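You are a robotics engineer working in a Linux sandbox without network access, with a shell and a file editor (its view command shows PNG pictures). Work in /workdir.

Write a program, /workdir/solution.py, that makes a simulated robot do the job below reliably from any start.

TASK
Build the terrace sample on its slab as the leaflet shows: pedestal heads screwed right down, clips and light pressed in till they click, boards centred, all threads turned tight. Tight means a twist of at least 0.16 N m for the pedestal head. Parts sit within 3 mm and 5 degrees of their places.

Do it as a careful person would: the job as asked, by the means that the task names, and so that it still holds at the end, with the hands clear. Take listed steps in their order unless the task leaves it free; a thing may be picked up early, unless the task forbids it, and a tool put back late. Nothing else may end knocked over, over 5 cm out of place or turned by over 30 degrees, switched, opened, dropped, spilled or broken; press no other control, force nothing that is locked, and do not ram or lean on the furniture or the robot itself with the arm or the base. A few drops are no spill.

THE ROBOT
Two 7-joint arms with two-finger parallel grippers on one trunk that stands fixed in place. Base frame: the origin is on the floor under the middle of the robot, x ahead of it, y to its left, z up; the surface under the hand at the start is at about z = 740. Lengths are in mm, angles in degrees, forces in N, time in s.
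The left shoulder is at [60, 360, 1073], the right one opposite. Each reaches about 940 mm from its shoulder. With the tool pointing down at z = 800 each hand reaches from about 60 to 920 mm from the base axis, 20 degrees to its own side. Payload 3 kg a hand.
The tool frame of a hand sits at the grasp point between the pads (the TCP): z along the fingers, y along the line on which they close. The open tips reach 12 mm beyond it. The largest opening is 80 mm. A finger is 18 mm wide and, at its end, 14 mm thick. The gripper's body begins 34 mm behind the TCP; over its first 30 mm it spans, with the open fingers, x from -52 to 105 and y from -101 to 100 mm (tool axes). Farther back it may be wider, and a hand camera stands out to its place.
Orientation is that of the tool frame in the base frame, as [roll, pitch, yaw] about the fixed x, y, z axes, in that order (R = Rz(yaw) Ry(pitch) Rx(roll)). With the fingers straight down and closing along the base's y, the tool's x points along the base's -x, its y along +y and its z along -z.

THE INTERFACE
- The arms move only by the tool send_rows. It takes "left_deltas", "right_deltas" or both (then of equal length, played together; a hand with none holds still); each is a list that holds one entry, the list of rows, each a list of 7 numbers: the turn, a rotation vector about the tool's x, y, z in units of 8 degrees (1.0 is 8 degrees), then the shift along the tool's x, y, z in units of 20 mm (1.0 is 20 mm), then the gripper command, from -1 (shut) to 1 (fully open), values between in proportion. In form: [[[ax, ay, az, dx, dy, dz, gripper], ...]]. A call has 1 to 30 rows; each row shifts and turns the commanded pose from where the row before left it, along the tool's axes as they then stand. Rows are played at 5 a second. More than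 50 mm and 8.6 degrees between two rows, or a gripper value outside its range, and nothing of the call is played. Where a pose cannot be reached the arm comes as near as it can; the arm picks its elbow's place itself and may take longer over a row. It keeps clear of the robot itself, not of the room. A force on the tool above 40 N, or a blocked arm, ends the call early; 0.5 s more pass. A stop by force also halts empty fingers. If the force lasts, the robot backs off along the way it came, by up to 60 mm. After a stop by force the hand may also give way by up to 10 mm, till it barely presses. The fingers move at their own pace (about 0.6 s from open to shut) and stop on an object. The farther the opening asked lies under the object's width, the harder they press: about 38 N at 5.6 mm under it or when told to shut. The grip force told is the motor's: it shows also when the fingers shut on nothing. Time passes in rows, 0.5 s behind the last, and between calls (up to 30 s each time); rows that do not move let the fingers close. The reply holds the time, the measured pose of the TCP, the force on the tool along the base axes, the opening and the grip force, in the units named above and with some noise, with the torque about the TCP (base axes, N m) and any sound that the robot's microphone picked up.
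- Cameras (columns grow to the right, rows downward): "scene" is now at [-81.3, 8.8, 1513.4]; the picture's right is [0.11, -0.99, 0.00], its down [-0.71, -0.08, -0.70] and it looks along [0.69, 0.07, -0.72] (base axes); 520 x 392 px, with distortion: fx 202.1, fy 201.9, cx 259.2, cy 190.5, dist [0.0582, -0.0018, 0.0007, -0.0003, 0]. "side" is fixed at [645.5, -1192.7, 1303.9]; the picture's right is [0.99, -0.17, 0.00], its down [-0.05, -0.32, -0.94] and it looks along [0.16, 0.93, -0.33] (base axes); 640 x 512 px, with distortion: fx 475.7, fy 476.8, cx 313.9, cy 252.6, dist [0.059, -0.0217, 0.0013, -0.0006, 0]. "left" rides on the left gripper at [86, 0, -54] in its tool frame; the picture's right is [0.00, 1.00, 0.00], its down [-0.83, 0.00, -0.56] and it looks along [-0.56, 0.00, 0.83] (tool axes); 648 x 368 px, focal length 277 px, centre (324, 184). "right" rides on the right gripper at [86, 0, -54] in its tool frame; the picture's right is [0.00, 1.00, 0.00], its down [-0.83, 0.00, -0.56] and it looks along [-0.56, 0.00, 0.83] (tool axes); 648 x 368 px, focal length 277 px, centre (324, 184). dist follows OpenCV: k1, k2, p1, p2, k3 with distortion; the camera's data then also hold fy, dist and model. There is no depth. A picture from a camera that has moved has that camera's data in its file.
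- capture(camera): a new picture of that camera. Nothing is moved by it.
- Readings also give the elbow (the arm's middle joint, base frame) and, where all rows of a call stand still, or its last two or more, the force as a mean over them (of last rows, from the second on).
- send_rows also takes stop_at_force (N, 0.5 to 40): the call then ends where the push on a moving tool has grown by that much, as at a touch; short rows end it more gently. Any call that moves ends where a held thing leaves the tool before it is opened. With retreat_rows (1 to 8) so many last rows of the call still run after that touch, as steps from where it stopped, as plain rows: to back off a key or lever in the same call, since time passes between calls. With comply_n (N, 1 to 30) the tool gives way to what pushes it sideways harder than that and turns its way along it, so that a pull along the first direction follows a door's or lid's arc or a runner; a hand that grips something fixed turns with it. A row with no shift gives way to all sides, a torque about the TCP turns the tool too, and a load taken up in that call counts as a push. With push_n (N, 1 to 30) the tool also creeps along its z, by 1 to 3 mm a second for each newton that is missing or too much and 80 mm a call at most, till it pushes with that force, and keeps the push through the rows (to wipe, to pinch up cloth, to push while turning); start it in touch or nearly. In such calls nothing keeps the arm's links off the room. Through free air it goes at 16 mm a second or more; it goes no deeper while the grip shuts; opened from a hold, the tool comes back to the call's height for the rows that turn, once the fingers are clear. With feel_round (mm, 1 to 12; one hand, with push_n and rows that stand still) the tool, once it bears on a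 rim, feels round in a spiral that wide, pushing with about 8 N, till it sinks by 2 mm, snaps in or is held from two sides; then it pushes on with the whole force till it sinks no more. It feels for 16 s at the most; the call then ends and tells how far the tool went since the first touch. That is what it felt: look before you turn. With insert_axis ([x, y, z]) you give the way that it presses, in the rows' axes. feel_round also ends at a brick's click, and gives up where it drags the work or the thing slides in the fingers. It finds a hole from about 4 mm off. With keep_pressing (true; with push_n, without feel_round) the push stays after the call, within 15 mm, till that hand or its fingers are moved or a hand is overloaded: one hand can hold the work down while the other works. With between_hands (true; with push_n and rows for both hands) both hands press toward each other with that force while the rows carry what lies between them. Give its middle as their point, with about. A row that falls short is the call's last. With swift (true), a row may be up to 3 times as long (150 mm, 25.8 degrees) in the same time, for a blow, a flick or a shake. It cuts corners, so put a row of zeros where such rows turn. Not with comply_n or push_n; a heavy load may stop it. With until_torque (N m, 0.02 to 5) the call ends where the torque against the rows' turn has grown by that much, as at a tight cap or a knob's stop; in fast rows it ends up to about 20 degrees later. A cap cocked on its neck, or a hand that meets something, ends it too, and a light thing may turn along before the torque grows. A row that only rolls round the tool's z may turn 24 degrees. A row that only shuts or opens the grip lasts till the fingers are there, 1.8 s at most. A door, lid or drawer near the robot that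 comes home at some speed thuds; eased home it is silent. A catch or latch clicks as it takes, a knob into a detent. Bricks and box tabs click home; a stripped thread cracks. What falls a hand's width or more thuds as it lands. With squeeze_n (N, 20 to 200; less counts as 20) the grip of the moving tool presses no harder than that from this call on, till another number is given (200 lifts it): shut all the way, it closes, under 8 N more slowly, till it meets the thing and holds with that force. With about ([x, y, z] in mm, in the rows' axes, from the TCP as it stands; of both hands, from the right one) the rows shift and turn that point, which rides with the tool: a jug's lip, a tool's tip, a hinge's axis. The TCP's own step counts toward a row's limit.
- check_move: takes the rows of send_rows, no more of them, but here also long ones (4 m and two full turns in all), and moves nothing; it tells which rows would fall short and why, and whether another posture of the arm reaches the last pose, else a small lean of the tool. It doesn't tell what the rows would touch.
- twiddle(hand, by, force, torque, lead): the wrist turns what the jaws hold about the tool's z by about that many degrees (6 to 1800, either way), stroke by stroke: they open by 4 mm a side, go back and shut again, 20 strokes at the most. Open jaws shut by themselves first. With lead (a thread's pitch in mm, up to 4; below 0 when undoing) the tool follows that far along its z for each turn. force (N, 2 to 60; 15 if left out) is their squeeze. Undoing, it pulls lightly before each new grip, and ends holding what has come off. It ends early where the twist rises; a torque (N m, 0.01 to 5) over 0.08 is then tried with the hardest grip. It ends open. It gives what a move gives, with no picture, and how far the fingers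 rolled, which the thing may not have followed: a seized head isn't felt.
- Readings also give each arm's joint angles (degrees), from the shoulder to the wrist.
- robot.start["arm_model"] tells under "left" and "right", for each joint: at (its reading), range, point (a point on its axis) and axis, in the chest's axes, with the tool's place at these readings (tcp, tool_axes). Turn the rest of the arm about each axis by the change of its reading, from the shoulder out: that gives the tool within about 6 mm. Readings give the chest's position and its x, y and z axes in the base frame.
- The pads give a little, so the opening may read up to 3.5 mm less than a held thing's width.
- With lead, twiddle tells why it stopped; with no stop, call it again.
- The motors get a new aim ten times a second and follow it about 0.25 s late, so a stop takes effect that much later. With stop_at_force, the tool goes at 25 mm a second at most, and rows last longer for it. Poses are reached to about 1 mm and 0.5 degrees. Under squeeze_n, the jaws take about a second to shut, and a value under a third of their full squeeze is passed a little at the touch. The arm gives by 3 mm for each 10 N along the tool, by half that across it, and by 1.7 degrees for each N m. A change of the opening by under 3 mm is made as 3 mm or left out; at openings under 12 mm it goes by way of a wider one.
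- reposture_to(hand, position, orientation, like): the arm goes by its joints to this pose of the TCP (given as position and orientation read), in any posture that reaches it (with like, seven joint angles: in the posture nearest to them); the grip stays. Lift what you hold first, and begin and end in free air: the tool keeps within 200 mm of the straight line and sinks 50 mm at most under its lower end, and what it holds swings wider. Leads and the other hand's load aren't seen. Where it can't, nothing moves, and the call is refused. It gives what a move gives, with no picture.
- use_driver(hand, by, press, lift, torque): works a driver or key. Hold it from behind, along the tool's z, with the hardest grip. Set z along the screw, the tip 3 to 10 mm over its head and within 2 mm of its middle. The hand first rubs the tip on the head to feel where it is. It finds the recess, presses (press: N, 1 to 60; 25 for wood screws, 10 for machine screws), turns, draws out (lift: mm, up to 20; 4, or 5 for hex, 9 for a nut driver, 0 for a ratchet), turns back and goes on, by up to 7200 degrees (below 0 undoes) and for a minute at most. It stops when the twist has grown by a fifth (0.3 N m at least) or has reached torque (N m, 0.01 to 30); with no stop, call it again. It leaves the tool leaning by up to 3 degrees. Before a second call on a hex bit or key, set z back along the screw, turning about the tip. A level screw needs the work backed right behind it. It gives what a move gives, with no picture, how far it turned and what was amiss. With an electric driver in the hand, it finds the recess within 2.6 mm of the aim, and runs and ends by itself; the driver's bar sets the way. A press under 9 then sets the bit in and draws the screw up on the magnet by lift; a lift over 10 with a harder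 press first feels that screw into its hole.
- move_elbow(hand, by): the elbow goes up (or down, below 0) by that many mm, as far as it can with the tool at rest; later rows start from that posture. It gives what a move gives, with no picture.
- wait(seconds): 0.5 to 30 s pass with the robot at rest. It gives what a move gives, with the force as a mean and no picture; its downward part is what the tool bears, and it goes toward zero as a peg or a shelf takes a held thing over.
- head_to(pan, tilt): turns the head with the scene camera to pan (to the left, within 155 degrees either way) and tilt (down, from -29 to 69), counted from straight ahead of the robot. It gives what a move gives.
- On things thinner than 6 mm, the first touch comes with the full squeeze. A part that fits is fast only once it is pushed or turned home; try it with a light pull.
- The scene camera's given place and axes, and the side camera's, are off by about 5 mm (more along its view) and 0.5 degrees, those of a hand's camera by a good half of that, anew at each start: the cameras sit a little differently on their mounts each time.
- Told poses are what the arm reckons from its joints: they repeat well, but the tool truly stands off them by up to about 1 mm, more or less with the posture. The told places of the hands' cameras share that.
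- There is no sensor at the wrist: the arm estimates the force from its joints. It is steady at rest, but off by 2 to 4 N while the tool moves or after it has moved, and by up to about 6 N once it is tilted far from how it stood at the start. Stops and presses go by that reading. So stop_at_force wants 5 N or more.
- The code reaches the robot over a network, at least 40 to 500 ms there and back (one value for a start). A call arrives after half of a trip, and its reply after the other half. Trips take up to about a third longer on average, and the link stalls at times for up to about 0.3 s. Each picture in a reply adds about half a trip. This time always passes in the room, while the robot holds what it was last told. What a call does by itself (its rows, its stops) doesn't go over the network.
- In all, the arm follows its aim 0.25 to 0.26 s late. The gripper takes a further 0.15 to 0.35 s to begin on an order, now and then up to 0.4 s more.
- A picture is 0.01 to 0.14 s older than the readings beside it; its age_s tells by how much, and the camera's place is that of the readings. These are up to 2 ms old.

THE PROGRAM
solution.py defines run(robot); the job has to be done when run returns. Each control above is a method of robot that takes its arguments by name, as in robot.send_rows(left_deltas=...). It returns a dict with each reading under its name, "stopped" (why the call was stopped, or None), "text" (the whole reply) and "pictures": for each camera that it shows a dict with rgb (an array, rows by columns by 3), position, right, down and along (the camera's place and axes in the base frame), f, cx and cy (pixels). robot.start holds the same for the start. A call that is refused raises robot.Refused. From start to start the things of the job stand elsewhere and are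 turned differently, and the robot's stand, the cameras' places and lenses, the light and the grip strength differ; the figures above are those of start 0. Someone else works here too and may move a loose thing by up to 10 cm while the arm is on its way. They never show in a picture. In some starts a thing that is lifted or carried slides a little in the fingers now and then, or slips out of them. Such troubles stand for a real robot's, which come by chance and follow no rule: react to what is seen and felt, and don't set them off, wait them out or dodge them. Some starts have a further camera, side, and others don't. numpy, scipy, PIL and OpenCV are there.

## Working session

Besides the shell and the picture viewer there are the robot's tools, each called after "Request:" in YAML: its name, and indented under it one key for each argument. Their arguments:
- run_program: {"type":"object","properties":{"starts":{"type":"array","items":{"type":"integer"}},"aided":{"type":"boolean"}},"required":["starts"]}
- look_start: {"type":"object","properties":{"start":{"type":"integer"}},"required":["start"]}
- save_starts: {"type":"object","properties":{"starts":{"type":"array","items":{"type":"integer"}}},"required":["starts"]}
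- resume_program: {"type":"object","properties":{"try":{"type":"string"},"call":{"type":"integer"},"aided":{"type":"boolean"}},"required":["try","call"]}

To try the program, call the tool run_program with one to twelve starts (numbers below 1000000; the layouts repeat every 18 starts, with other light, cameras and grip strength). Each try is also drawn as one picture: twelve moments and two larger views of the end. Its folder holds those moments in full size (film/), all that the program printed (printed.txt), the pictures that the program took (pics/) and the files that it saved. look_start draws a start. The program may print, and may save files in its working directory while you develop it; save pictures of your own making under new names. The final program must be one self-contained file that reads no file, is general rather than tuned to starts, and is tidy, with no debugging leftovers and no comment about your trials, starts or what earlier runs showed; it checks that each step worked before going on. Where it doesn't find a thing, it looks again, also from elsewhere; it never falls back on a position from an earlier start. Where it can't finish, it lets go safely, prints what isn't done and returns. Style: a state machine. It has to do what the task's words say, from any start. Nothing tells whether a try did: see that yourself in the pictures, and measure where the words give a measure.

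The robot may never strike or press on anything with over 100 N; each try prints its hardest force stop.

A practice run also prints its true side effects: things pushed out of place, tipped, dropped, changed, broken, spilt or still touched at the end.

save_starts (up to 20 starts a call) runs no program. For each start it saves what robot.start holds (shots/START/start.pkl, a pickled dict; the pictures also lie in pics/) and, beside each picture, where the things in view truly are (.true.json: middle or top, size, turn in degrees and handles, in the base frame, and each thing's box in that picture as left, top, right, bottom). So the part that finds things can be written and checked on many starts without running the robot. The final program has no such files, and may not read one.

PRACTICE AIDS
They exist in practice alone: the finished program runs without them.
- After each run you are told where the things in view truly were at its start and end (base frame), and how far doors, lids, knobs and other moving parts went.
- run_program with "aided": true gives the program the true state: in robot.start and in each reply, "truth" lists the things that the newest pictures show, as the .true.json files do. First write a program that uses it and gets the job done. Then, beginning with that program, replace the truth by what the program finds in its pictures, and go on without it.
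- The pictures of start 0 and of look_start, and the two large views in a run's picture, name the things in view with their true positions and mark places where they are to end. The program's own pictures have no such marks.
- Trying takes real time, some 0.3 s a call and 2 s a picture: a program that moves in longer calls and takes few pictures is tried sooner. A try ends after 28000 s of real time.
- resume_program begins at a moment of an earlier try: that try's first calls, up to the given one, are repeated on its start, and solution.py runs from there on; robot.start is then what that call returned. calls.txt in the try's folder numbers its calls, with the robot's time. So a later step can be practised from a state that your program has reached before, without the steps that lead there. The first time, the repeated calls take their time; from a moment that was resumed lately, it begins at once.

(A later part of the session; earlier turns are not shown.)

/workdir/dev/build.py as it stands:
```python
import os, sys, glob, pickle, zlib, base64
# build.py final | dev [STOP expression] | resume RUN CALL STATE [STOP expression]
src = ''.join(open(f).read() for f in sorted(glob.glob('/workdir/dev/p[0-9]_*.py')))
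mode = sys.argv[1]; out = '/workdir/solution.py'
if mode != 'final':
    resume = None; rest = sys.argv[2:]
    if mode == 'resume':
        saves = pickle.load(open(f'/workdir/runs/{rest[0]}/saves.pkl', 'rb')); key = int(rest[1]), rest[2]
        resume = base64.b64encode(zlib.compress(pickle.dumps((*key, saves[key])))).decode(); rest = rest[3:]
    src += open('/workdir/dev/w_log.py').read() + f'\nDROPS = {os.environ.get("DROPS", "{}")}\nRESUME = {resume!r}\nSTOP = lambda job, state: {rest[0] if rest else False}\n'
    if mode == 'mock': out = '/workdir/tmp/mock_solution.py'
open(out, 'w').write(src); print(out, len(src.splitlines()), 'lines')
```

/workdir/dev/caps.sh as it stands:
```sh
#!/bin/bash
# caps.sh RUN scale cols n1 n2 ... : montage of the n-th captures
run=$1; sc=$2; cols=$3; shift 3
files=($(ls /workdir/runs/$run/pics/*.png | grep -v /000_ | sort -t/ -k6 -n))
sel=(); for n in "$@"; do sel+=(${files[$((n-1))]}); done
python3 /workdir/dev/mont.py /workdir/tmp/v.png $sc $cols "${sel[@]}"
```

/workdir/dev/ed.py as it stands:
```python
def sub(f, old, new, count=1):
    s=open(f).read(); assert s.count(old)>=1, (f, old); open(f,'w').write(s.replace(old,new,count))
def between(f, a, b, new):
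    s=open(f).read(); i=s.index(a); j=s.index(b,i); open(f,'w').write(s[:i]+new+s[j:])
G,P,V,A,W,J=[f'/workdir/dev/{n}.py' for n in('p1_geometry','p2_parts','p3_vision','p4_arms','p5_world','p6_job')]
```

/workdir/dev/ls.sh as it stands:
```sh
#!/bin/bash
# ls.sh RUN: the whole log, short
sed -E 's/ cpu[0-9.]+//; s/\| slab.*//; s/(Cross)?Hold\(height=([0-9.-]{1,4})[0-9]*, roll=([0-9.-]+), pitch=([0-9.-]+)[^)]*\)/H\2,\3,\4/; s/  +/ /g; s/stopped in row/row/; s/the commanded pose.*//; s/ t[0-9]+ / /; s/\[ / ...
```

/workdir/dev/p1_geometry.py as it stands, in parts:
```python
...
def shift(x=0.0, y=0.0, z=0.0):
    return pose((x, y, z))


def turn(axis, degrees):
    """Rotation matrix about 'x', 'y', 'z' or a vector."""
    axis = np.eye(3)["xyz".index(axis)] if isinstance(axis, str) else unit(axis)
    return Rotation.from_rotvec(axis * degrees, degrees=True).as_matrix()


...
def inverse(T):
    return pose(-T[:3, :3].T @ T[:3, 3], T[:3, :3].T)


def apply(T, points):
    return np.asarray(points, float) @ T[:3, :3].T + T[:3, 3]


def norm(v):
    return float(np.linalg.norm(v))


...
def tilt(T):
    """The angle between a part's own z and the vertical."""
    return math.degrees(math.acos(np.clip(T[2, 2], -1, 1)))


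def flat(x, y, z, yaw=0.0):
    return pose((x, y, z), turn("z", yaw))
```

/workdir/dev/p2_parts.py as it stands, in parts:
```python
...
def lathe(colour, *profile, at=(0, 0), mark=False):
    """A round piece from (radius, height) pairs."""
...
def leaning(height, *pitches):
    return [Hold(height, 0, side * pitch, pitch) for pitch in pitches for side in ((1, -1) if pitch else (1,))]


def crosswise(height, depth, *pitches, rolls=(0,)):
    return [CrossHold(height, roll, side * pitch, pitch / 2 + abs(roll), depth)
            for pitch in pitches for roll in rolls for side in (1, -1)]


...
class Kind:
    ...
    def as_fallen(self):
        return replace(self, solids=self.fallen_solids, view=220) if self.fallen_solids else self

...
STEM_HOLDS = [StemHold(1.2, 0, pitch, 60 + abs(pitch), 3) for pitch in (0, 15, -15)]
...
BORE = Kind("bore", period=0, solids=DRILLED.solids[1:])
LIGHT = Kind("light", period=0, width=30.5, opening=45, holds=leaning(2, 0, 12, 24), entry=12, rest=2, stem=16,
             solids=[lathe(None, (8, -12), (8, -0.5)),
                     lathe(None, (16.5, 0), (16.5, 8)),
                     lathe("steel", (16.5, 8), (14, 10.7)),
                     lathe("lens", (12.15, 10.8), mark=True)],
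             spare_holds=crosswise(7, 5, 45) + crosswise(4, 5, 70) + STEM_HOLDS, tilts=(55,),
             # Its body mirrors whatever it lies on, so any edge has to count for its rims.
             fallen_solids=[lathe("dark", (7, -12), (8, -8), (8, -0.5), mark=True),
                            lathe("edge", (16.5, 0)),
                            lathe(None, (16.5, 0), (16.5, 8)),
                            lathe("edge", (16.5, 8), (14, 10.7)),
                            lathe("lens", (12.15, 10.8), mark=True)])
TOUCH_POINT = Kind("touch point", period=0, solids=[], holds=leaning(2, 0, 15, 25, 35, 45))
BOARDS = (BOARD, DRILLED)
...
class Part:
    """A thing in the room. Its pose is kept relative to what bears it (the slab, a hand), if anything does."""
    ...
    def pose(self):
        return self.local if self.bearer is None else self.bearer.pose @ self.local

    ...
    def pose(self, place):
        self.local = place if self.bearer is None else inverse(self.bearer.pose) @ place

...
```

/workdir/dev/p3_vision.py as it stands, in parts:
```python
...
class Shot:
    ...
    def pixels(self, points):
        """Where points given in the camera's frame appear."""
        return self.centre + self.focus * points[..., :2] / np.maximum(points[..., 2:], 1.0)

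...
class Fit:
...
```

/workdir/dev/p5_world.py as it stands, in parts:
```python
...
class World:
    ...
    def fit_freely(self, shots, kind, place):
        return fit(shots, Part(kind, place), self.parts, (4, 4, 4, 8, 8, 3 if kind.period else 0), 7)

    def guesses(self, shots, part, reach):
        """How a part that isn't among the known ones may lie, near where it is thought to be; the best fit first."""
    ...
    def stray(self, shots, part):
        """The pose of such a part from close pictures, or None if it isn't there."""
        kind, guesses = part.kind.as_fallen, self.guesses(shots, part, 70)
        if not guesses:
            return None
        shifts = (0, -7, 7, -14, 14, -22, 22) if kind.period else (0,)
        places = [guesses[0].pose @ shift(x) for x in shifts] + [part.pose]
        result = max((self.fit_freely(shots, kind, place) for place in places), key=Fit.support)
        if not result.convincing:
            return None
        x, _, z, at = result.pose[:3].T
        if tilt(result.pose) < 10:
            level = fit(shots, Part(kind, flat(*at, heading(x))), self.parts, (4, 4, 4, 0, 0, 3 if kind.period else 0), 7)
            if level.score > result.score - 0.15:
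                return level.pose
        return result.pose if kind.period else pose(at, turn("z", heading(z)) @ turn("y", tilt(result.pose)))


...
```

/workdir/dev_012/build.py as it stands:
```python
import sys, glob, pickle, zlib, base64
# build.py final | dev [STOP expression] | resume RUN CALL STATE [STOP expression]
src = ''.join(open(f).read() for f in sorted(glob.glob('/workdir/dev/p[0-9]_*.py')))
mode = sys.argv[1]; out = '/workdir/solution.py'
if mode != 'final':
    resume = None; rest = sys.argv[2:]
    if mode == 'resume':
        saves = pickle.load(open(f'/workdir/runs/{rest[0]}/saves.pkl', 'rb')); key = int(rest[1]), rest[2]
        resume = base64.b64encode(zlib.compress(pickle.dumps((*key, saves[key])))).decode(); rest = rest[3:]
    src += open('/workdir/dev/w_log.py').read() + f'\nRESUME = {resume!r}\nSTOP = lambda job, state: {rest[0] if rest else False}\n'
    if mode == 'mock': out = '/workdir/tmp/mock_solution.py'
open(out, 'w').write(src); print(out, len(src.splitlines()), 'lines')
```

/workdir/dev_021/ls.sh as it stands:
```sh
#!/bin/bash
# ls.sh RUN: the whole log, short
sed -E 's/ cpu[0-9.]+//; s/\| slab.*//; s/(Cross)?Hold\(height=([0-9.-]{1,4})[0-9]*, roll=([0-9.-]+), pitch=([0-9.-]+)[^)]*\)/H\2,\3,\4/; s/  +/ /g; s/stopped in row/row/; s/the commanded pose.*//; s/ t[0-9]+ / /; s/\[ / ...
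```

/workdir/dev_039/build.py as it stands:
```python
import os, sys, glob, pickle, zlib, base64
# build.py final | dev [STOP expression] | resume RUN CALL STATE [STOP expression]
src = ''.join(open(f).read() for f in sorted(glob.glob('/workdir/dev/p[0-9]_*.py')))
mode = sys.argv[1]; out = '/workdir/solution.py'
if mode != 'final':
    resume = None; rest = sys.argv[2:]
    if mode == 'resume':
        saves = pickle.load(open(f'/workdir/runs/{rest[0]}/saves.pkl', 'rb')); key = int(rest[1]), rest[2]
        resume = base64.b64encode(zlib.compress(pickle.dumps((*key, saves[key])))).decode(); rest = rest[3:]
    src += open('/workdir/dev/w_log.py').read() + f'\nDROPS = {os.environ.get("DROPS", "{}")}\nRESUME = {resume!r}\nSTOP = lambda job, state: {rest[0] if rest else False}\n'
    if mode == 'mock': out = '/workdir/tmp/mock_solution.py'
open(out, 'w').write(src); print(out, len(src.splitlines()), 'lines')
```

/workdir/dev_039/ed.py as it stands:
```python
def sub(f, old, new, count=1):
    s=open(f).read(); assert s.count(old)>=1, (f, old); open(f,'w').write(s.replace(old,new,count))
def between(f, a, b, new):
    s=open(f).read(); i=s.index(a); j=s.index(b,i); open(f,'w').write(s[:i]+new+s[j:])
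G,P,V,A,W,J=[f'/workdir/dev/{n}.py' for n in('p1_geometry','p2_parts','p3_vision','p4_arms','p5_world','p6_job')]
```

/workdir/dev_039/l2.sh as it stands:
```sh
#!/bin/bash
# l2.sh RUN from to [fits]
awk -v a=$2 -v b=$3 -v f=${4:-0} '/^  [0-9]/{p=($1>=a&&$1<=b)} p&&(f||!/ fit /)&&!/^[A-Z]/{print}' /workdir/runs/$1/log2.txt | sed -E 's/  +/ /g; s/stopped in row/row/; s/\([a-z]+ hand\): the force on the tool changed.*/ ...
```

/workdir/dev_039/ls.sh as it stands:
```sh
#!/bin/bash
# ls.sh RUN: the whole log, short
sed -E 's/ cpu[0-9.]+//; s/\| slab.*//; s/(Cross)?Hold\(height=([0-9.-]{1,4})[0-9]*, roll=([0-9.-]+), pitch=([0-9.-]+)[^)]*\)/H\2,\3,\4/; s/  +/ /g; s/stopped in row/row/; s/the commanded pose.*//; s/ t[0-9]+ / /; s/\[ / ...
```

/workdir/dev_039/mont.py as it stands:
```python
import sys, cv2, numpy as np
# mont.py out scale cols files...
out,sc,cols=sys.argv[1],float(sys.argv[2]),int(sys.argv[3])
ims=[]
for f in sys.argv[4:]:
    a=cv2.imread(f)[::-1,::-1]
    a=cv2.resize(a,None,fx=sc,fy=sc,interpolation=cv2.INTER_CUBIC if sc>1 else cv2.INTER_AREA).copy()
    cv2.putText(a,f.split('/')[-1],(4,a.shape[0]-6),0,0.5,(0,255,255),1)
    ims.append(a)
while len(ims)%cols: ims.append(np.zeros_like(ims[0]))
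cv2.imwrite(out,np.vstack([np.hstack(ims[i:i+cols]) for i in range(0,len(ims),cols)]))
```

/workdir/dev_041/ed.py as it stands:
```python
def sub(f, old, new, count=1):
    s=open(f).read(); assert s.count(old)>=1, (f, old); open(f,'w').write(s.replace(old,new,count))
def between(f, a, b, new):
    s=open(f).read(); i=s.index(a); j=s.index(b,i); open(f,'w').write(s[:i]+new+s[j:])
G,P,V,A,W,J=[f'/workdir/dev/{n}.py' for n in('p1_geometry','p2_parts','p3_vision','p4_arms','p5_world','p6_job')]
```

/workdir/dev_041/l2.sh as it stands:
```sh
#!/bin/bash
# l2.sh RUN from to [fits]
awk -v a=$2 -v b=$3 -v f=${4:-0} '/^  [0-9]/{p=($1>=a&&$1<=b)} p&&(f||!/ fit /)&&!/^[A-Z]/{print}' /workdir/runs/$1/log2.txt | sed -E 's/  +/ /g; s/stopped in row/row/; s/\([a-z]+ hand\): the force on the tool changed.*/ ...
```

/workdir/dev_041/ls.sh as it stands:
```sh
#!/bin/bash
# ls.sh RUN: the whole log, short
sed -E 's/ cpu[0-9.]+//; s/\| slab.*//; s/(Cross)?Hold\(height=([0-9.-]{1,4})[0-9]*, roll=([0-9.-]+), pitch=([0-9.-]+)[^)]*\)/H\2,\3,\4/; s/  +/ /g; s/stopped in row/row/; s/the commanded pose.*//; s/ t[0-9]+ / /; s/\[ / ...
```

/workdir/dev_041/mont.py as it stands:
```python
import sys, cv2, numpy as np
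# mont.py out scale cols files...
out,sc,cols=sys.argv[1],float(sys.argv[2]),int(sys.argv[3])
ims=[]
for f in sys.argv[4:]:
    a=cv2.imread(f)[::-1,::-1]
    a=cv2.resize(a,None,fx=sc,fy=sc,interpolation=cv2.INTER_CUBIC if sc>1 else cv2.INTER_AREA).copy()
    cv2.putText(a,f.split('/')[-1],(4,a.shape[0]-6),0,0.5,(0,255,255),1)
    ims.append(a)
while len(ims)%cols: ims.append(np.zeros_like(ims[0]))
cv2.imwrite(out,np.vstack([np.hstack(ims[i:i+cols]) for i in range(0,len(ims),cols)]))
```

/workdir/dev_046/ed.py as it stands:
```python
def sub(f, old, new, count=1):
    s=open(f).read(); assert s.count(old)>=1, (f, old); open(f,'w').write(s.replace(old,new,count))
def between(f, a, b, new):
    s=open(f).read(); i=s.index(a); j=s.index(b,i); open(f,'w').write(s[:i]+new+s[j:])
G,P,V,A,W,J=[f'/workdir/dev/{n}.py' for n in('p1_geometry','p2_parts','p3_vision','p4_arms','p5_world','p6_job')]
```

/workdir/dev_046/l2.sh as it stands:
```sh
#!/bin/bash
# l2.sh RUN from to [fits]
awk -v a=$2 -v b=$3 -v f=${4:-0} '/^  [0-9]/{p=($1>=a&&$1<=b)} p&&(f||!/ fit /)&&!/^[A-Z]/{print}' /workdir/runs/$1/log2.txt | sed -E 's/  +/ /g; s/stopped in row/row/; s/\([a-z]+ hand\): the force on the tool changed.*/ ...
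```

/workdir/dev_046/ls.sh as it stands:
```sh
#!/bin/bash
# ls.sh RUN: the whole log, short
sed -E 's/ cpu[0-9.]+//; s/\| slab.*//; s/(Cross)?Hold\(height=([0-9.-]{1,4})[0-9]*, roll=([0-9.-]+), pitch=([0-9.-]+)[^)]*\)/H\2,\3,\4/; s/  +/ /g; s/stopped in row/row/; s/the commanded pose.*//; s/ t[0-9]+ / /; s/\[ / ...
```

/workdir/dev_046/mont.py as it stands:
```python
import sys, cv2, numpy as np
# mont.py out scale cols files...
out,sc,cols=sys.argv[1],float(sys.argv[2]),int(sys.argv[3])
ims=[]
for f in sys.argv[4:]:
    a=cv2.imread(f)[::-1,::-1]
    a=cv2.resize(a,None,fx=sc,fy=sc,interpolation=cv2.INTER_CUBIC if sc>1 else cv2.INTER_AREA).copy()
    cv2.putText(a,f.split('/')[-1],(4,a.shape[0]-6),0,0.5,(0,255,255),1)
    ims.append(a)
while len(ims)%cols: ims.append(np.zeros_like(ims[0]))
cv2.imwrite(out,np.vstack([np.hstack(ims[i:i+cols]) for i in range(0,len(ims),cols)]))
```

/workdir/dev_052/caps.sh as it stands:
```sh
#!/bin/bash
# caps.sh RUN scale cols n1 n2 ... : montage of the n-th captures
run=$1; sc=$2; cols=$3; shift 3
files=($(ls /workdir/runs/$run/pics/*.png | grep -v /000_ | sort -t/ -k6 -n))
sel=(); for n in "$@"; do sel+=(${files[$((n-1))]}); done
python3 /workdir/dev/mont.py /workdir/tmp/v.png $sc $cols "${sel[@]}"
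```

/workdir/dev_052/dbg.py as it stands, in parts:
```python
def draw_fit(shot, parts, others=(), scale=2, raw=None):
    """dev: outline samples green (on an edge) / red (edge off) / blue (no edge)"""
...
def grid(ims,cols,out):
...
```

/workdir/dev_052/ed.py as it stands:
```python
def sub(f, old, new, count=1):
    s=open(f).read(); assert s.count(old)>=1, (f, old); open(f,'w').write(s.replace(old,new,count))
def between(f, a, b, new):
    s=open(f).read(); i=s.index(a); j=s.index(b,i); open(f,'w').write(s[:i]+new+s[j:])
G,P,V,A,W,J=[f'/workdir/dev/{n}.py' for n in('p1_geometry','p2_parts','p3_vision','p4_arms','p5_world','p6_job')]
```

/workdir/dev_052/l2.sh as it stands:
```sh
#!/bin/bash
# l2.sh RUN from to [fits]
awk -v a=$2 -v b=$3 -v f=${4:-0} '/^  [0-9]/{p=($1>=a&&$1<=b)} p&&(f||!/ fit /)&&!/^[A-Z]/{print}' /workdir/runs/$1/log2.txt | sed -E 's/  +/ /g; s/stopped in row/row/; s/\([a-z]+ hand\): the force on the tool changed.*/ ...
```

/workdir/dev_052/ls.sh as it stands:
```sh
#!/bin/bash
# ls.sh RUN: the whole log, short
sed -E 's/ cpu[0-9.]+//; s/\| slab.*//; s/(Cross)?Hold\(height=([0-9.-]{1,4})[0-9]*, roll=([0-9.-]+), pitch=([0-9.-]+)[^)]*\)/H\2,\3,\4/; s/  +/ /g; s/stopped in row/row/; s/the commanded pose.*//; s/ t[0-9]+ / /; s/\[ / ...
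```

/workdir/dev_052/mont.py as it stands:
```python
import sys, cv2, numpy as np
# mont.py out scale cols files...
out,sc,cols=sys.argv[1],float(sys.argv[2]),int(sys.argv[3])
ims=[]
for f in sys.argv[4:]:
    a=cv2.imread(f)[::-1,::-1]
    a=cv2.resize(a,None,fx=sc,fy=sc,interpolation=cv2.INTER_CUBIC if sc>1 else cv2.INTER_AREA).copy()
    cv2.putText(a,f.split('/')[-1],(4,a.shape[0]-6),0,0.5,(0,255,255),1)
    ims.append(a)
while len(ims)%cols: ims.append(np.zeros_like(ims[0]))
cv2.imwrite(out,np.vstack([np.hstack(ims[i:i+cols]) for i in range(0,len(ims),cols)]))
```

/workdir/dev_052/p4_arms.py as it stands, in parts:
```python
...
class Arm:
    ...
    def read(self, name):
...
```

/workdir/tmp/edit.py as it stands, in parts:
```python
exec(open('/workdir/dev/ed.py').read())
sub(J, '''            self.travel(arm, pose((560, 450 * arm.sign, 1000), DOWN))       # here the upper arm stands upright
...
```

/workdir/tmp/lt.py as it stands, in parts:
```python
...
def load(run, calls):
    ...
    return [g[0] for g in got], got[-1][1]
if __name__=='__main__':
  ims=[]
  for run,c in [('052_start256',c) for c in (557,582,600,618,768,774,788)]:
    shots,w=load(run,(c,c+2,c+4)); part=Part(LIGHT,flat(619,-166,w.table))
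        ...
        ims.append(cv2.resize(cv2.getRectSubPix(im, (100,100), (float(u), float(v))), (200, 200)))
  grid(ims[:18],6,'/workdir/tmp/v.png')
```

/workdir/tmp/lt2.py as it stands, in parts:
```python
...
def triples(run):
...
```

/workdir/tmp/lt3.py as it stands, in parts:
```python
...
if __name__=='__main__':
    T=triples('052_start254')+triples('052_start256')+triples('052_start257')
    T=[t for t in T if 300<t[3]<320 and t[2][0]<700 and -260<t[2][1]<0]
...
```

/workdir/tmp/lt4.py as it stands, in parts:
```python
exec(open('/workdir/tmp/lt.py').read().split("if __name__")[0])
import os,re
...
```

```bash
cd /workdir && python3 - <<'E'
exec(open('/workdir/dev/ed.py').read())
sub(W,'''        places = [guesses[0].pose @ shift(x) for x in shifts] + [part.pose]
        result = max((self.fit_freely(shots, kind, place) for place in places), key=Fit.support)
''','''        result = max((self.fit_freely(shots, kind, guesses[0].pose @ shift(x)) for x in shifts), key=Fit.support)
''')
E
cat > tmp/lt6.py <<'E'
exec(open('/workdir/tmp/lt.py').read().split("if __name__")[0])
ims=[]
F=LIGHT.as_fallen; S=F.solids
variants={'old':LIGHT,'new':F,'lensonly':replace(F,solids=[S[0],S[1],S[2],replace(S[3],colour=None),S[4]]),
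 'body':replace(F,solids=[S[0],lathe('edge',(16.5,0),(16.5,8),(14,10.7)),S[4]]),
 'top14':replace(F,solids=[S[0],S[1],S[2],replace(S[3],colour=None),lathe('edge',(14,10.75)),S[4]]),}
for run,calls,xy in [('040_start234',(583,585,587),(630,-224)),('052_start256',(557,559,561),(624,-169)),('052_start256',(582,584,586),(619,-166)),('052_start256',(768,770,772),(619,-166)),('052_start256',(774,776,778),(619,-166)),('052_start256',(782,784,786),(619,-166)),('052_start257',(538,540,542),(635,-250)),('052_start257',(557,559,561),(635,-250))]:
    shots,w=load(run,calls); part=Part(LIGHT,flat(*xy,w.table))
    g=w.guesses(shots,part,70)[0]
    out=[]
    for n,k in variants.items():
        r=w.fit_freely(shots,k,g.pose); out.append(f"{n} t{tilt(r.pose):.0f} {r.count}/{r.expected}={r.share:.2f} L{r.lengthwise:.2f}")
    print(run,calls[0],g.at,' | '.join(out))
    part=Part(F,w.fit_freely(shots,F,g.pose).pose)
    for sh in shots:
        im = draw_fit(sh, [part], scale=2); u, v = sh.pixels(apply(inverse(sh.camera), part.middle))*2; H, W = im.shape[:2]
        u, v = W - u, H - v
        ims.append(cv2.getRectSubPix(im, (200,200), (float(u), float(v))))
grid(ims,6,'/workdir/tmp/v.png')
E
python3 tmp/lt6.py
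```

```text
040_start234 583 [ 631.9 -223.5  755.9] old t1 184/248=0.74 L0.64 | new t6 126/247=0.51 L0.50 | lensonly t3 91/106=0.86 L0.82 | body t8 157/258=0.61 L0.58 | top14 t6 126/226=0.56 L0.55
052_start256 557 [ 623.4 -169.4  759.3] old t1 173/255=0.68 L0.71 | new t1 183/255=0.72 L0.78 | lensonly t1 102/110=0.93 L0.97 | body t0 199/267=0.75 L0.78 | top14 t0 210/235=0.89 L0.92
052_start256 582 [ 618.9 -166.6  760.8] old t38 129/224=0.58 L0.51 | new t41 145/234=0.62 L0.61 | lensonly t36 85/113=0.75 L0.71 | body t37 162/251=0.65 L0.66 | top14 t37 162/214=0.76 L0.77
052_start256 768 [ 620.7 -166.1  761. ] old t39 143/225=0.64 L0.55 | new t41 145/229=0.63 L0.54 | lensonly t38 83/108=0.77 L0.75 | body t38 147/245=0.60 L0.51 | top14 t38 155/212=0.73 L0.76
052_start256 774 [ 619.5 -166.6  760.9] old t30 104/234=0.44 L0.42 | new t29 106/241=0.44 L0.36 | lensonly t36 57/112=0.51 L0.40 | body t37 140/251=0.56 L0.42 | top14 t30 97/223=0.43 L0.36
052_start256 782 [ 619.2 -166.4  761.8] old t36 80/119=0.67 L0.71 | new t39 70/122=0.57 L0.61 | lensonly t36 40/59=0.68 L0.67 | body t36 69/129=0.53 L0.52 | top14 t37 52/87=0.60 L0.58
052_start257 538 [ 635.6 -251.1  761.4] old t177 0/0=0.00 L0.00 | new t175 95/128=0.74 L0.69 | lensonly t175 95/128=0.74 L0.69 | body t175 93/134=0.69 L0.66 | top14 t175 95/128=0.74 L0.69
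052_start257 557 [ 635.3 -251.3  759.6] old t169 0/0=0.00 L0.00 | new t177 87/107=0.81 L0.76 | lensonly t177 87/107=0.81 L0.76 | body t179 96/117=0.82 L0.80 | top14 t177 87/107=0.81 L0.76
```

View /workdir/tmp/v.png

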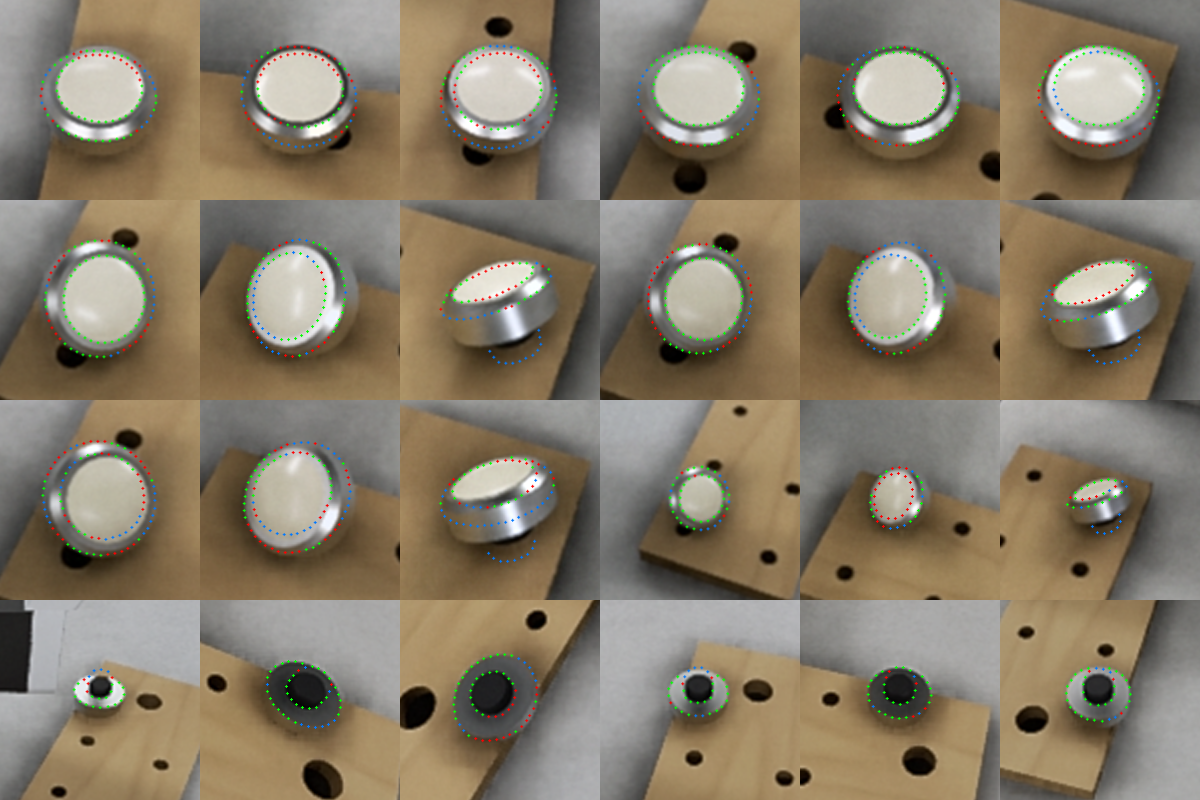

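```bash
cd /workdir && python3 - <<'E'
exec(open('/workdir/dev/ed.py').read())
s=open(P).read()
a=s.index('LIGHT = Kind("light"'); b=s.index("TOUCH_POINT = Kind(")
s=s[:a]+'''LIGHT = Kind("light", period=0, width=30.5, opening=45, holds=leaning(2, 0, 12, 24), entry=12, rest=2, stem=16,
             solids=[lathe(None, (8, -8), (8, -0.5)),
                     lathe(None, (16.5, 0), (16.5, 8)),
                     lathe("steel", (16.5, 8), (14, 10.7)),
                     lathe("lens", (12.15, 10.8), mark=True)],
             spare_holds=crosswise(7, 5, 45) + crosswise(4, 5, 70) + STEM_HOLDS, tilts=(55,),
             # Steel stands out against wood only, and the lens may face down.
             fallen_solids=[lathe("dark", (6.5, -8), (8, -6), (8, -0.5), mark=True),
                            lathe("edge", (16.5, 0)),
                            lathe(None, (16.5, 0), (16.5, 8), (14, 10.7)),
                            lathe("lens", (12.15, 10.8), mark=True)])
'''+s[b:]
open(P,'w').write(s)
E
cat > tmp/lt7.py <<'E'
exec(open('/workdir/tmp/lt2.py').read().split("def one(t)")[0])
def one(t):
    run,calls,q,d=t
    shots,w=load(run,calls); w.parts=[p for p in w.parts if p.kind is not LIGHT]; part=Part(LIGHT,flat(*q[:2],w.table))
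    far=300<d<320
    g=w.guesses(shots,part,190 if far else 70)
    top=[x for k,x in enumerate(g) if all(norm(x.middle-o.middle)>45 for o in g[:k])][:2 if far else 1]
    rs=[w.fit_freely(shots,LIGHT.as_fallen,x.pose) for x in top]
    return f"{run[-3:]} {calls[0]} {'far ' if far else 'near'} "+' | '.join(f"{np.int32(r.pose[:3,3])} t{tilt(r.pose):.0f} {r.count}/{r.expected}={r.share:.2f} L{r.lengthwise:.2f}{' YES' if r.convincing else ''}" for r in rs)
if __name__=='__main__':
    T=triples('040_start234')+triples('052_start254')+triples('052_start256')[:16]+triples('052_start256')[-16:]+triples('052_start257')[:12]+triples('052_start261')[:20]
    with Pool(2) as p:
        for s in p.imap(one,T): print(s)
E
time OMP_NUM_THREADS=1 python3 tmp/lt7.py
```

```text
234 578 far  [ 629 -224  760] t2 41/58=0.71 L0.70 YES | [511 -54 851] t44 23/95=0.24 L0.34
234 584 near [ 629 -223  759] t1 105/105=1.00 L1.00 YES
254 552 far  [ 634 -163  760] t4 44/57=0.77 L0.75 YES | [ 523 -150  801] t74 13/67=0.19 L0.33
254 558 near [ 634 -162  759] t0 101/108=0.94 L0.96 YES
254 577 far  [ 633 -163  760] t6 46/58=0.79 L0.76 YES | [510 -32 778] t91 27/73=0.37 L0.16
254 583 near [ 634 -162  759] t0 102/108=0.94 L0.94 YES
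254 601 far  [ 633 -162  760] t3 43/59=0.73 L0.70 YES | [536 -51 750] t51 7/41=0.17 L0.22
254 607 near [ 633 -162  759] t0 102/108=0.94 L0.94 YES
256 551 far  [ 623 -169  759] t3 50/60=0.83 L0.77 YES | [508  29 757] t89 9/35=0.26 L0.12
256 557 near [ 623 -169  759] t1 98/110=0.89 L0.88 YES
256 576 far  [ 618 -166  761] t37 55/61=0.90 L0.90 YES | [ 597 -125  754] t71 16/56=0.29 L0.22
256 582 near [ 618 -166  761] t36 87/107=0.81 L0.75 YES
256 588 near [ 581 -192  835] t144 115/173=0.66 L0.40
256 594 far  [ 618 -165  761] t35 44/56=0.79 L0.72 YES | [758 -44 752] t33 14/41=0.34 L0.40
256 600 near [ 618 -166  761] t37 89/108=0.82 L0.83 YES
256 606 near [ 524 -152  832] t105 45/120=0.38 L0.56
256 612 far  [ 618 -166  761] t38 59/65=0.91 L0.91 YES | [ 609 -427  865] t120 12/19=0.63 L0.64 YES
256 618 near [ 618 -165  761] t37 88/108=0.81 L0.80 YES
256 624 near [ 607 -493  759] t73 40/99=0.40 L0.22
256 631 far  [504 119 833] t88 34/95=0.36 L0.54 | [506 160 812] t46 22/77=0.29 L0.32
256 638 near [504 -16 778] t78 12/65=0.18 L0.22
256 645 near [725 -25 852] t69 19/67=0.28 L0.52
256 651 far  [572 186 828] t139 11/17=0.65 L0.88 YES | [821 191 862] t98 7/11=0.64 L0.67
256 657 near [515 227 834] t77 15/49=0.31 L0.32
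256 750 near [584 -56 872] t35 30/106=0.28 L0.31
256 756 far  [ 617 -165  761] t36 49/56=0.88 L0.89 YES | [ 495 -100  857] t81 41/85=0.48 L0.11
256 762 near [ 585 -165  833] t28 31/113=0.27 L0.46
256 768 near [ 618 -166  761] t38 87/103=0.84 L0.84 YES
256 774 near [ 618 -166  761] t36 74/107=0.69 L0.70 YES
256 782 far  [ 618 -165  761] t36 43/56=0.77 L0.79 YES | [ 512 -178  767] t79 17/57=0.30 L0.48
256 788 near [ 618 -166  761] t37 77/102=0.75 L0.71 YES
256 794 near [ 618 -166  759] t27 82/107=0.77 L0.72 YES
256 800 far  [ 618 -165  761] t36 51/57=0.89 L0.89 YES | [ 493 -107  854] t77 22/97=0.23 L0.19
256 806 near [ 537 -157  790] t113 62/140=0.44 L0.28
256 813 near [ 618 -165  761] t37 84/107=0.79 L0.72 YES
256 819 far  [ 618 -166  761] t38 59/66=0.89 L0.90 YES | [ 614 -377  834] t55 19/63=0.30 L0.44
256 825 near [ 618 -166  761] t37 74/103=0.72 L0.75 YES
256 831 near [ 618 -165  761] t37 75/108=0.69 L0.69 YES
256 847 far  [ 624 -170  759] t2 44/57=0.77 L0.80 YES | [493 -15 865] t103 28/97=0.29 L0.29
256 853 near [ 624 -169  759] t1 98/103=0.95 L0.98 YES
257 538 far  [ 634 -248  762] t131 48/99=0.48 L0.50 | [570 -86 755] t63 18/52=0.35 L0.31
257 544 near [540 -53 816] t45 21/71=0.30 L0.39
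257 551 near [ 617 -229  838] t146 25/102=0.25 L0.00
257 557 far  [ 637 -250  764] t82 37/65=0.57 L0.68 YES | [496 -97 845] t48 29/80=0.36 L0.16
257 563 near [ 532 -264  835] t169 26/52=0.50 L0.52
257 569 near [ 528 -143  819] t83 30/61=0.49 L0.60
257 575 far  [ 636 -251  761] t146 64/109=0.59 L0.63 YES | [ 929 -123  855] t138 28/71=0.39 L0.22
257 581 near [ 905 -112  816] t62 48/128=0.38 L0.53
257 587 near [ 923 -111  753] t121 50/97=0.52 L0.53
257 594 far  [509 150 787] t92 30/62=0.48 L0.17 | [517 -57 861] t75 20/63=0.32 L0.06
257 601 near [510 -16 771] t29 18/75=0.24 L0.35
257 608 near [563 106 821] t37 20/61=0.33 L0.44
261 553 far  [ 524 -233  801] t67 22/63=0.35 L0.42 | [ 574 -120  754] t67 20/61=0.33 L0.50
261 559 near [ 567 -205  840] t145 57/104=0.55 L0.27
261 566 near [519  30 767] t41 21/104=0.20 L0.34
261 573 far  [744 -76 754] t36 20/39=0.51 L0.36 | [ 486 -102  848] t83 15/64=0.23 L0.29
261 579 near [ 535 -258  862] t41 17/108=0.16 L0.11
261 585 near [ 528 -136  793] t50 42/103=0.41 L0.21
261 591 far  [ 759 -452  821] t92 34/58=0.59 L0.23 | [ 911 -114  789] t91 36/69=0.52 L0.52
261 597 near [881 -56 784] t29 41/65=0.63 L0.50 YES
261 604 near [910 -24 755] t70 42/89=0.47 L0.55
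261 611 far  [509 160 812] t86 23/66=0.35 L0.15 | [534  -2 810] t40 16/80=0.20 L0.31
261 618 near [529  19 863] t63 34/104=0.33 L0.41
261 629 near [514   9 842] t62 35/115=0.30 L0.35
261 639 far  [795 239 850] t28 15/40=0.38 L0.41 | [509 372 765] t79 29/61=0.48 L0.26
261 645 near [858 171 798] t60 11/68=0.16 L0.04
261 651 near [843 618 858] t57 0/88=0.00 L0.00
261 657 far  [751 209 765] t35 16/39=0.41 L0.57 | [907 253 765] t138 20/47=0.43 L0.48
261 663 near [945 234 855] t120 55/137=0.40 L0.42
261 669 near [829 143 764] t83 27/43=0.63 L0.57 YES
261 676 far  [ 524 -430  778] t60 18/56=0.32 L0.32 | [ 818 -549  754] t99 19/61=0.31 L0.39
261 682 near [ 543 -277  834] t131 10/32=0.31 L0.62
real	4m23.834s
user	8m34.033s
sys	0m3.132s
```

```bash
cd /workdir && python3 - <<'E'
exec(open('/workdir/dev/ed.py').read())
sub(P,'replace(self, solids=self.fallen_solids, view=220)','replace(self, solids=self.fallen_solids, view=200, proof=0.66)')
E
cat > tmp/lt6.py <<'E'
exec(open('/workdir/tmp/lt.py').read().split("if __name__")[0])
F=LIGHT.as_fallen; S=F.solids
for c in (538,557,575,696,860,1037):
    shots,w=load('052_start257',(c,c+2,c+4)); part=Part(LIGHT,flat(635,-250,w.table))
    gs=w.guesses(shots,part,70); g=gs[0]; r=w.fit_freely(shots,F,g.pose)
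    out=[f"best t{tilt(r.pose):.0f} {r.share:.2f}"]
    true=pose((635.5,-251.2,761.5),turn('x',180))
    for prof in (((6.5,-8),(8,-6)),((8,-8),),((7,-12),(8,-8)),((6,-8),(8,-4)),((7,-10),(8.5,-6)),((7,-8),(8.5,-5))):
        k=replace(F,solids=[lathe('dark',*prof,(prof[-1][0],-0.5)),*S[1:]])
        r=w.fit_freely(shots,k,true); out.append(f"z{r.pose[2,3]:.1f} t{tilt(r.pose):.0f} {r.share:.2f}")
    print(c,' | '.join(out))
E
python3 tmp/lt6.py
```

```text
538 best t178 0.82 | z761.4 t178 0.80 | z761.3 t176 0.72 | z761.2 t176 0.74 | z761.5 t178 0.78 | z761.5 t176 0.68 | z761.4 t177 0.74
557 best t177 0.92 | z761.3 t177 0.92 | z761.4 t177 0.80 | z761.5 t177 0.81 | z761.6 t177 0.91 | z761.4 t176 0.78 | z761.3 t176 0.88
575 best t179 0.86 | z761.5 t180 0.86 | z761.5 t179 0.80 | z761.6 t178 0.78 | z761.7 t179 0.88 | z761.6 t178 0.72 | z761.6 t179 0.78
696 best t178 0.87 | z761.2 t178 0.88 | z761.3 t177 0.77 | z761.5 t177 0.76 | z761.5 t178 0.88 | z761.3 t176 0.72 | z761.2 t177 0.82
860 best t178 0.85 | z761.4 t178 0.86 | z761.5 t178 0.75 | z761.7 t178 0.75 | z761.7 t177 0.87 | z761.4 t176 0.69 | z761.4 t176 0.81
1037 best t177 0.83 | z761.4 t178 0.83 | z761.4 t178 0.75 | z761.7 t177 0.75 | z761.8 t177 0.83 | z761.5 t176 0.68 | z761.5 t176 0.80
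```

```bash
cd /workdir && python3 dev/build.py resume 052_start257 536 FIND_FALLEN
```

```text
/workdir/solution.py 2067 lines
```

Request:
resume_program:
  try: "052_start257"
  call: 536

```text
start 257: the program ran to its end; ended at 1075 s after 79 calls; force stops 0; side effects: none; picture: runs/053_start257/film.png
truly, at the start (base frame, mm): pedestal slab middle [738.0, 57.0, 766.0], turned -89.0 degrees; joist pad middle [689.0, -286.0, 744.0], turned -85.0 degrees; joist pad middle [593.0, -388.0, 744.0], turned -77.0 degrees; joist pad middle [754.0, -299.0, 744.0], turned -84.0 degrees; joist pad middle [685.0, -358.0, 744.0], turned -105.0 degrees; aluminium joist middle [941.0, 368.0, 752.0], turned -36.0 degrees; aluminium joist middle [855.0, -242.0, 752.0], turned 1.0 degrees; reeded teak board middle [566.0, 365.0, 750.0], turned -90.0 degrees; drilled teak board middle [784.0, 333.0, 750.0], turned -84.0 degrees; reeded teak board middle [643.0, 390.0, 750.0], turned -88.0 degrees; pedestal head middle [710.0, -123.0, 766.0], turned -92.0 degrees; pedestal head middle [694.0, -217.0, 766.0], turned -85.0 degrees; pedestal head middle [788.0, -133.0, 766.0], turned -88.0 degrees; pedestal head middle [781.0, -219.0, 766.0], turned -94.0 degrees; board clip middle [576.0, -122.0, 754.0], turned -88.0 degrees; board clip middle [577.0, -170.0, 754.0], turned -88.0 degrees
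truly, at the end (base frame, mm): pedestal slab middle [718.0, 58.0, 766.0], turned -89.0 degrees; joist pad middle [807.0, -21.0, 807.0], turned -69.0 degrees; joist pad middle [805.0, 139.0, 807.0], turned -46.0 degrees; joist pad middle [629.0, 137.0, 807.0], turned -53.0 degrees; joist pad middle [631.0, -23.0, 807.0], turned -74.0 degrees; aluminium joist middle [717.0, 137.0, 823.0], turned -89.0 degrees; aluminium joist middle [719.0, -21.0, 823.0], turned -89.0 degrees; reeded teak board middle [783.0, 59.0, 846.0], turned -89.0 degrees; drilled teak board middle [717.0, 58.0, 846.0], turned -89.0 degrees; reeded teak board middle [651.0, 57.0, 846.0], turned -89.0 degrees; pedestal head middle [805.0, 139.0, 804.0], turned -64.0 degrees; pedestal head middle [629.0, 137.0, 804.0], turned -34.0 degrees; pedestal head middle [631.0, -23.0, 804.0], turned -71.0 degrees; pedestal head middle [807.0, -21.0, 804.0], turned -62.0 degrees; board clip middle [651.0, 136.0, 837.0], turned -72.0 degrees; board clip middle [717.0, 137.0, 837.0], turned -72.0 degrees
16 log lines; last: [614] t1075 PARK>DONE cpu0.0
```

```bash
cd /workdir && cut -c1-170 runs/053_start257/log.txt; ls runs/053_start257/pics/*.png | wc -l; dev/caps.sh 053_start257 0.6 3 4 5 6 10 11 12
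```

```text
[536] t939 FIND_FALLEN>CHOOSE cpu14.2 light [ 635.3 -250.6  761.5] (no truth) | slab [676.7  57.3 739.1] (no truth)
[548] t939 CHOOSE>SIGHT cpu0.1 seat19 right light [ 635.3 -250.6  761.5] StemHold(height=1.2, roll=0, pitch=0, cost=60, depth=3) turn 0 cost 60 
[548] t957 SIGHT>GRASP cpu6.0 light [ 635.1 -250.5  761.7] (no truth)
[554] t972 GRASP>CARRY cpu0.0 w14.5
[559] t972 CARRY>TURN_OVER cpu0.0
    ~ 561 move_elbow [560.9, 450.5, 1000.4] [55, -4, -65, 132, -4, 50, -7] 
    ~ 562 reposture_to [561.3, 450.8, 1000.7] [10, -2, -20, 131, -1, 50, -10] 
[559] t997 TURN_OVER>CARRY cpu0.0
[570] t1002 CARRY>LOWER cpu0.2 light [678.1  54.9 922.7] (no truth) inhand [-1.6 -0.2 17.6] [-0.1  1.  -0.2] | slab [676.3  57.9 739.4] (no truth)
[572] t1007 LOWER>PRESS cpu0.0 off [ 0.5 -0.1  0.8] F[0.9 0.5 6.7]
[575] t1011 PRESS>RELEASE cpu0.0 off [ 0.3  0.  -1.3] F[0.8 0.  2.9]
[583] t1016 CHECK>CHOOSE cpu0.1 light [677.3  58.3 855.4] (no truth) | slab [675.9  59.7 739.3] (no truth)
[585] t1016 CHOOSE>RETURN_SLAB cpu0.0
[585] t1030 RETURN_SLAB>CENTRE cpu0.1 | slab [718.3  57.9 739. ] (no truth)
[591] t1072 CENTRE>PARK cpu0.6 | slab [718.3  57.7 739. ] (no truth)
[614] t1075 PARK>DONE cpu0.0
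16
```

View /workdir/tmp/v.png

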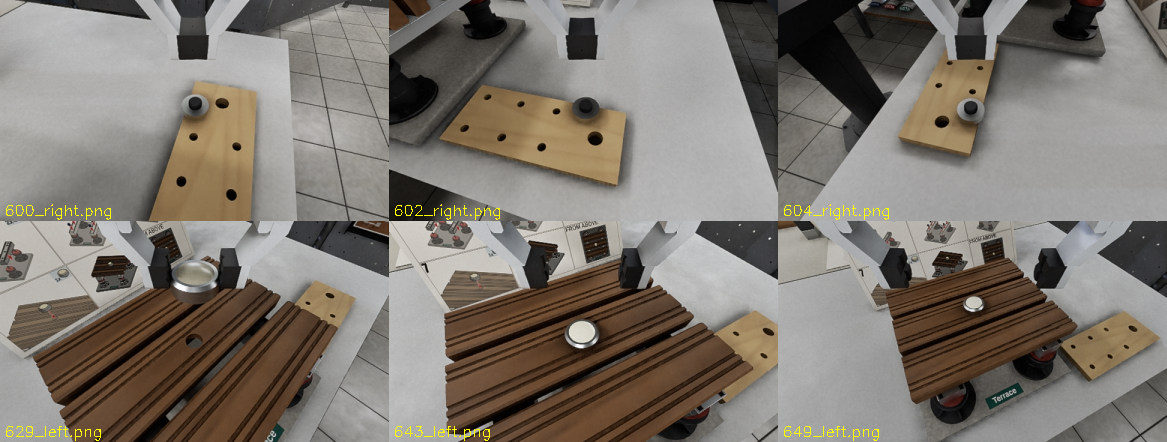

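```bash
cd /workdir && DROPS="{19:[0.9,0.99,0.99]}" python3 dev/build.py resume 052_start257 524 CHOOSE
```

```text
/workdir/solution.py 2067 lines
```

Request:
resume_program:
  try: "052_start257"
  call: 524

```text
start 257: the program ran to its end; ended at 2994 s after 667 calls; force stops 0; side effects: none; picture: runs/054_start257/film.png
truly, at the start (base frame, mm): pedestal slab middle [738.0, 57.0, 766.0], turned -89.0 degrees; joist pad middle [689.0, -286.0, 744.0], turned -85.0 degrees; joist pad middle [593.0, -388.0, 744.0], turned -77.0 degrees; joist pad middle [754.0, -299.0, 744.0], turned -84.0 degrees; joist pad middle [685.0, -358.0, 744.0], turned -105.0 degrees; aluminium joist middle [941.0, 368.0, 752.0], turned -36.0 degrees; aluminium joist middle [855.0, -242.0, 752.0], turned 1.0 degrees; reeded teak board middle [566.0, 365.0, 750.0], turned -90.0 degrees; drilled teak board middle [784.0, 333.0, 750.0], turned -84.0 degrees; reeded teak board middle [643.0, 390.0, 750.0], turned -88.0 degrees; pedestal head middle [710.0, -123.0, 766.0], turned -92.0 degrees; pedestal head middle [694.0, -217.0, 766.0], turned -85.0 degrees; pedestal head middle [788.0, -133.0, 766.0], turned -88.0 degrees; pedestal head middle [781.0, -219.0, 766.0], turned -94.0 degrees; board clip middle [576.0, -122.0, 754.0], turned -88.0 degrees; board clip middle [577.0, -170.0, 754.0], turned -88.0 degrees
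truly, at the end (base frame, mm): pedestal slab middle [677.0, 57.0, 766.0], turned -90.0 degrees; joist pad middle [765.0, -22.0, 807.0], turned -70.0 degrees; joist pad middle [764.0, 138.0, 807.0], turned -47.0 degrees; joist pad middle [588.0, 136.0, 807.0], turned -53.0 degrees; joist pad middle [590.0, -23.0, 807.0], turned -74.0 degrees; aluminium joist middle [676.0, 138.0, 823.0], turned -90.0 degrees; aluminium joist middle [679.0, -22.0, 823.0], turned -90.0 degrees; reeded teak board middle [744.0, 58.0, 846.0], turned -89.0 degrees; drilled teak board middle [677.0, 51.0, 867.0], turned -95.0 degrees; reeded teak board middle [611.0, 57.0, 846.0], turned -89.0 degrees; pedestal head middle [764.0, 138.0, 804.0], turned -65.0 degrees; pedestal head middle [588.0, 137.0, 804.0], turned -34.0 degrees; pedestal head middle [590.0, -23.0, 804.0], turned -71.0 degrees; pedestal head middle [766.0, -22.0, 804.0], turned -63.0 degrees; board clip middle [610.0, 137.0, 837.0], turned -72.0 degrees; board clip middle [676.0, 138.0, 837.0], turned -72.0 degrees
52 log lines; last: [1189] t2994 PARK>DONE cpu0.0
CARRY: the light left the fingers
CARRY: the light left the fingers
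CARRY: the light left the fingers
FIND_FALLEN: no light is to be seen
FIND_FALLEN: no light is to be seen
FIND_FALLEN: no light is to be seen
Not done: light
```

```bash
cd /workdir && dev/ls.sh 054_start257 | grep -v "^ ~"
```

```text
[524] CHOOSE>SIGHT seat19 right light [605.9 -270.5 750.8] H2,0,0 turn 30 cost 0 
[524] SIGHT>GRASP light [605.5 -270. 750.8] (no truth)
 ! practice drop at [677.2, 56.7, 939.4]
CARRY: the light left the fingers
[535] FIND_FALLEN>CHOOSE light [667.6 17.1 863.2] (no truth) 
[548] CHOOSE>SIGHT seat19 left light [667.6 17.1 863.2] H2,0,0 turn 45 cost 0 
[548] SIGHT>GRASP light [667.6 16.9 863.1] (no truth)
 ! practice drop at [678.6, 57.6, 940.5]
CARRY: the light left the fingers
[558] FIND_FALLEN>CHOOSE light [669.7 45.6 852.6] (no truth) 
[626] CHOOSE>DRAG
[626] DRAG>CHOOSE 
[638] CHOOSE>SEARCH
[638] SEARCH>FIND_FALLEN 
[660] FIND_FALLEN>CHOOSE light [678. 67.1 856.1] (no truth) 
[732] CHOOSE>SIGHT seat19 left light [678. 67.1 856.1] H2,0,0 turn 285 cost 0 
[732] SIGHT>GRASP light [677.8 67.4 856. ] (no truth)
 ! practice drop at [678.2, 56.1, 938.4]
CARRY: the light left the fingers
FIND_FALLEN: no light is to be seen
[742] FIND_FALLEN>RECOVER light [700. -450. 739.5] (no truth) 
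[872] CHOOSE>SEARCH
[872] SEARCH>FIND_FALLEN 
FIND_FALLEN: no light is to be seen
[1033] CHOOSE>SEARCH
[1033] SEARCH>FIND_FALLEN 
FIND_FALLEN: no light is to be seen
Not done: light
[1189] GIVE_UP>PARK
[1189] PARK>DONE
```

```bash
cd /workdir && python3 - <<'E'
import pickle
rec=pickle.load(open('runs/054_start257/shots.pkl','rb'))
print(' '.join(f"{i+1}:{r['call']}" for i,r in enumerate(rec[:100])))
E
dev/caps.sh 054_start257 0.6 3 9 10 11 12 13 14 15 16 17; dev/l2.sh 054_start257 732 742
```

```text
1:527 2:538 3:540 4:542 5:544 6:546 7:548 8:550 9:560 10:562 11:564 12:566 13:568 14:570 15:573 16:575 17:577 18:579 19:581 20:583 21:585 22:587 23:589 24:591 25:593 26:595 27:597 28:599 29:601 30:603 31:605 32:607 33:609 34:611 35:613 36:616 37:618 38:620 39:622 40:624 41:626 42:628 43:630 44:632 45:638 46:641 47:644 48:646 49:649 50:651 51:654 52:657 53:660 54:662 55:664 56:666 57:672 58:674 59:676 60:678 61:680 62:682 63:685 64:687 65:689 66:691 67:693 68:695 69:697 70:699 71:701 72:703 73:705 74:707 75:709 76:711 77:713 78:715 79:717 80:719 81:722 82:724 83:726 84:728 85:730 86:732 87:734 88:744 89:746 90:748 91:750 92:752 93:754 94:756 95:758 96:760 97:763 98:765 99:767 100:769
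 733 SIGHT t1524.1 l n12 [678.3, 68.2, 935.7] [-179.9, 0.1, 140.1] F[0.9, 1.1, -0.2] Tz-0.13 w45.4 J[2, 35, 27, 94, -18, 56, -4] 
 735 GRASP t1525.9 l n3 [678.8, 67.4, 888.2] [-179.9, 0.1, 140.1] F[1.0, 0.1, 1.2] Tz-0.05 w45.4 J[4, 39, 26, 94, -20, 52, -3] 
 736 GRASP t1526.8 l n1 [678.9, 67.6, 888.3] [-179.9, 0.1, 140.1] F[1.1, 0.1, 1.1] Tz-0.04 w45.4 J[4, 39, 26, 94, -20, 52, -3] 
 737 GRASP t1528.3 l n4 [677.6, 66.9, 869.8] [-179.9, 0.1, 140.1] F[2.0, 1.0, 0.6] Tz-0.03 w45.4 J[4, 40, 25, 95, -21, 50, -2] 
 738 GRASP t1529.6 l n1 [677.5, 66.9, 869.8] [-179.9, 0.1, 140.1] F[1.7, 0.7, 0.6] Tz-0.01 w30.9 J[4, 40, 25, 95, -21, 50, -2] 
 739 GRASP t1531.1 l n4 [678.4, 67.4, 890.1] [-180.0, 0.1, 140.1] F[1.9, 0.2, -1.9] Tz-0.15 w30.9 J[4, 38, 26, 94, -20, 52, -3] 
```

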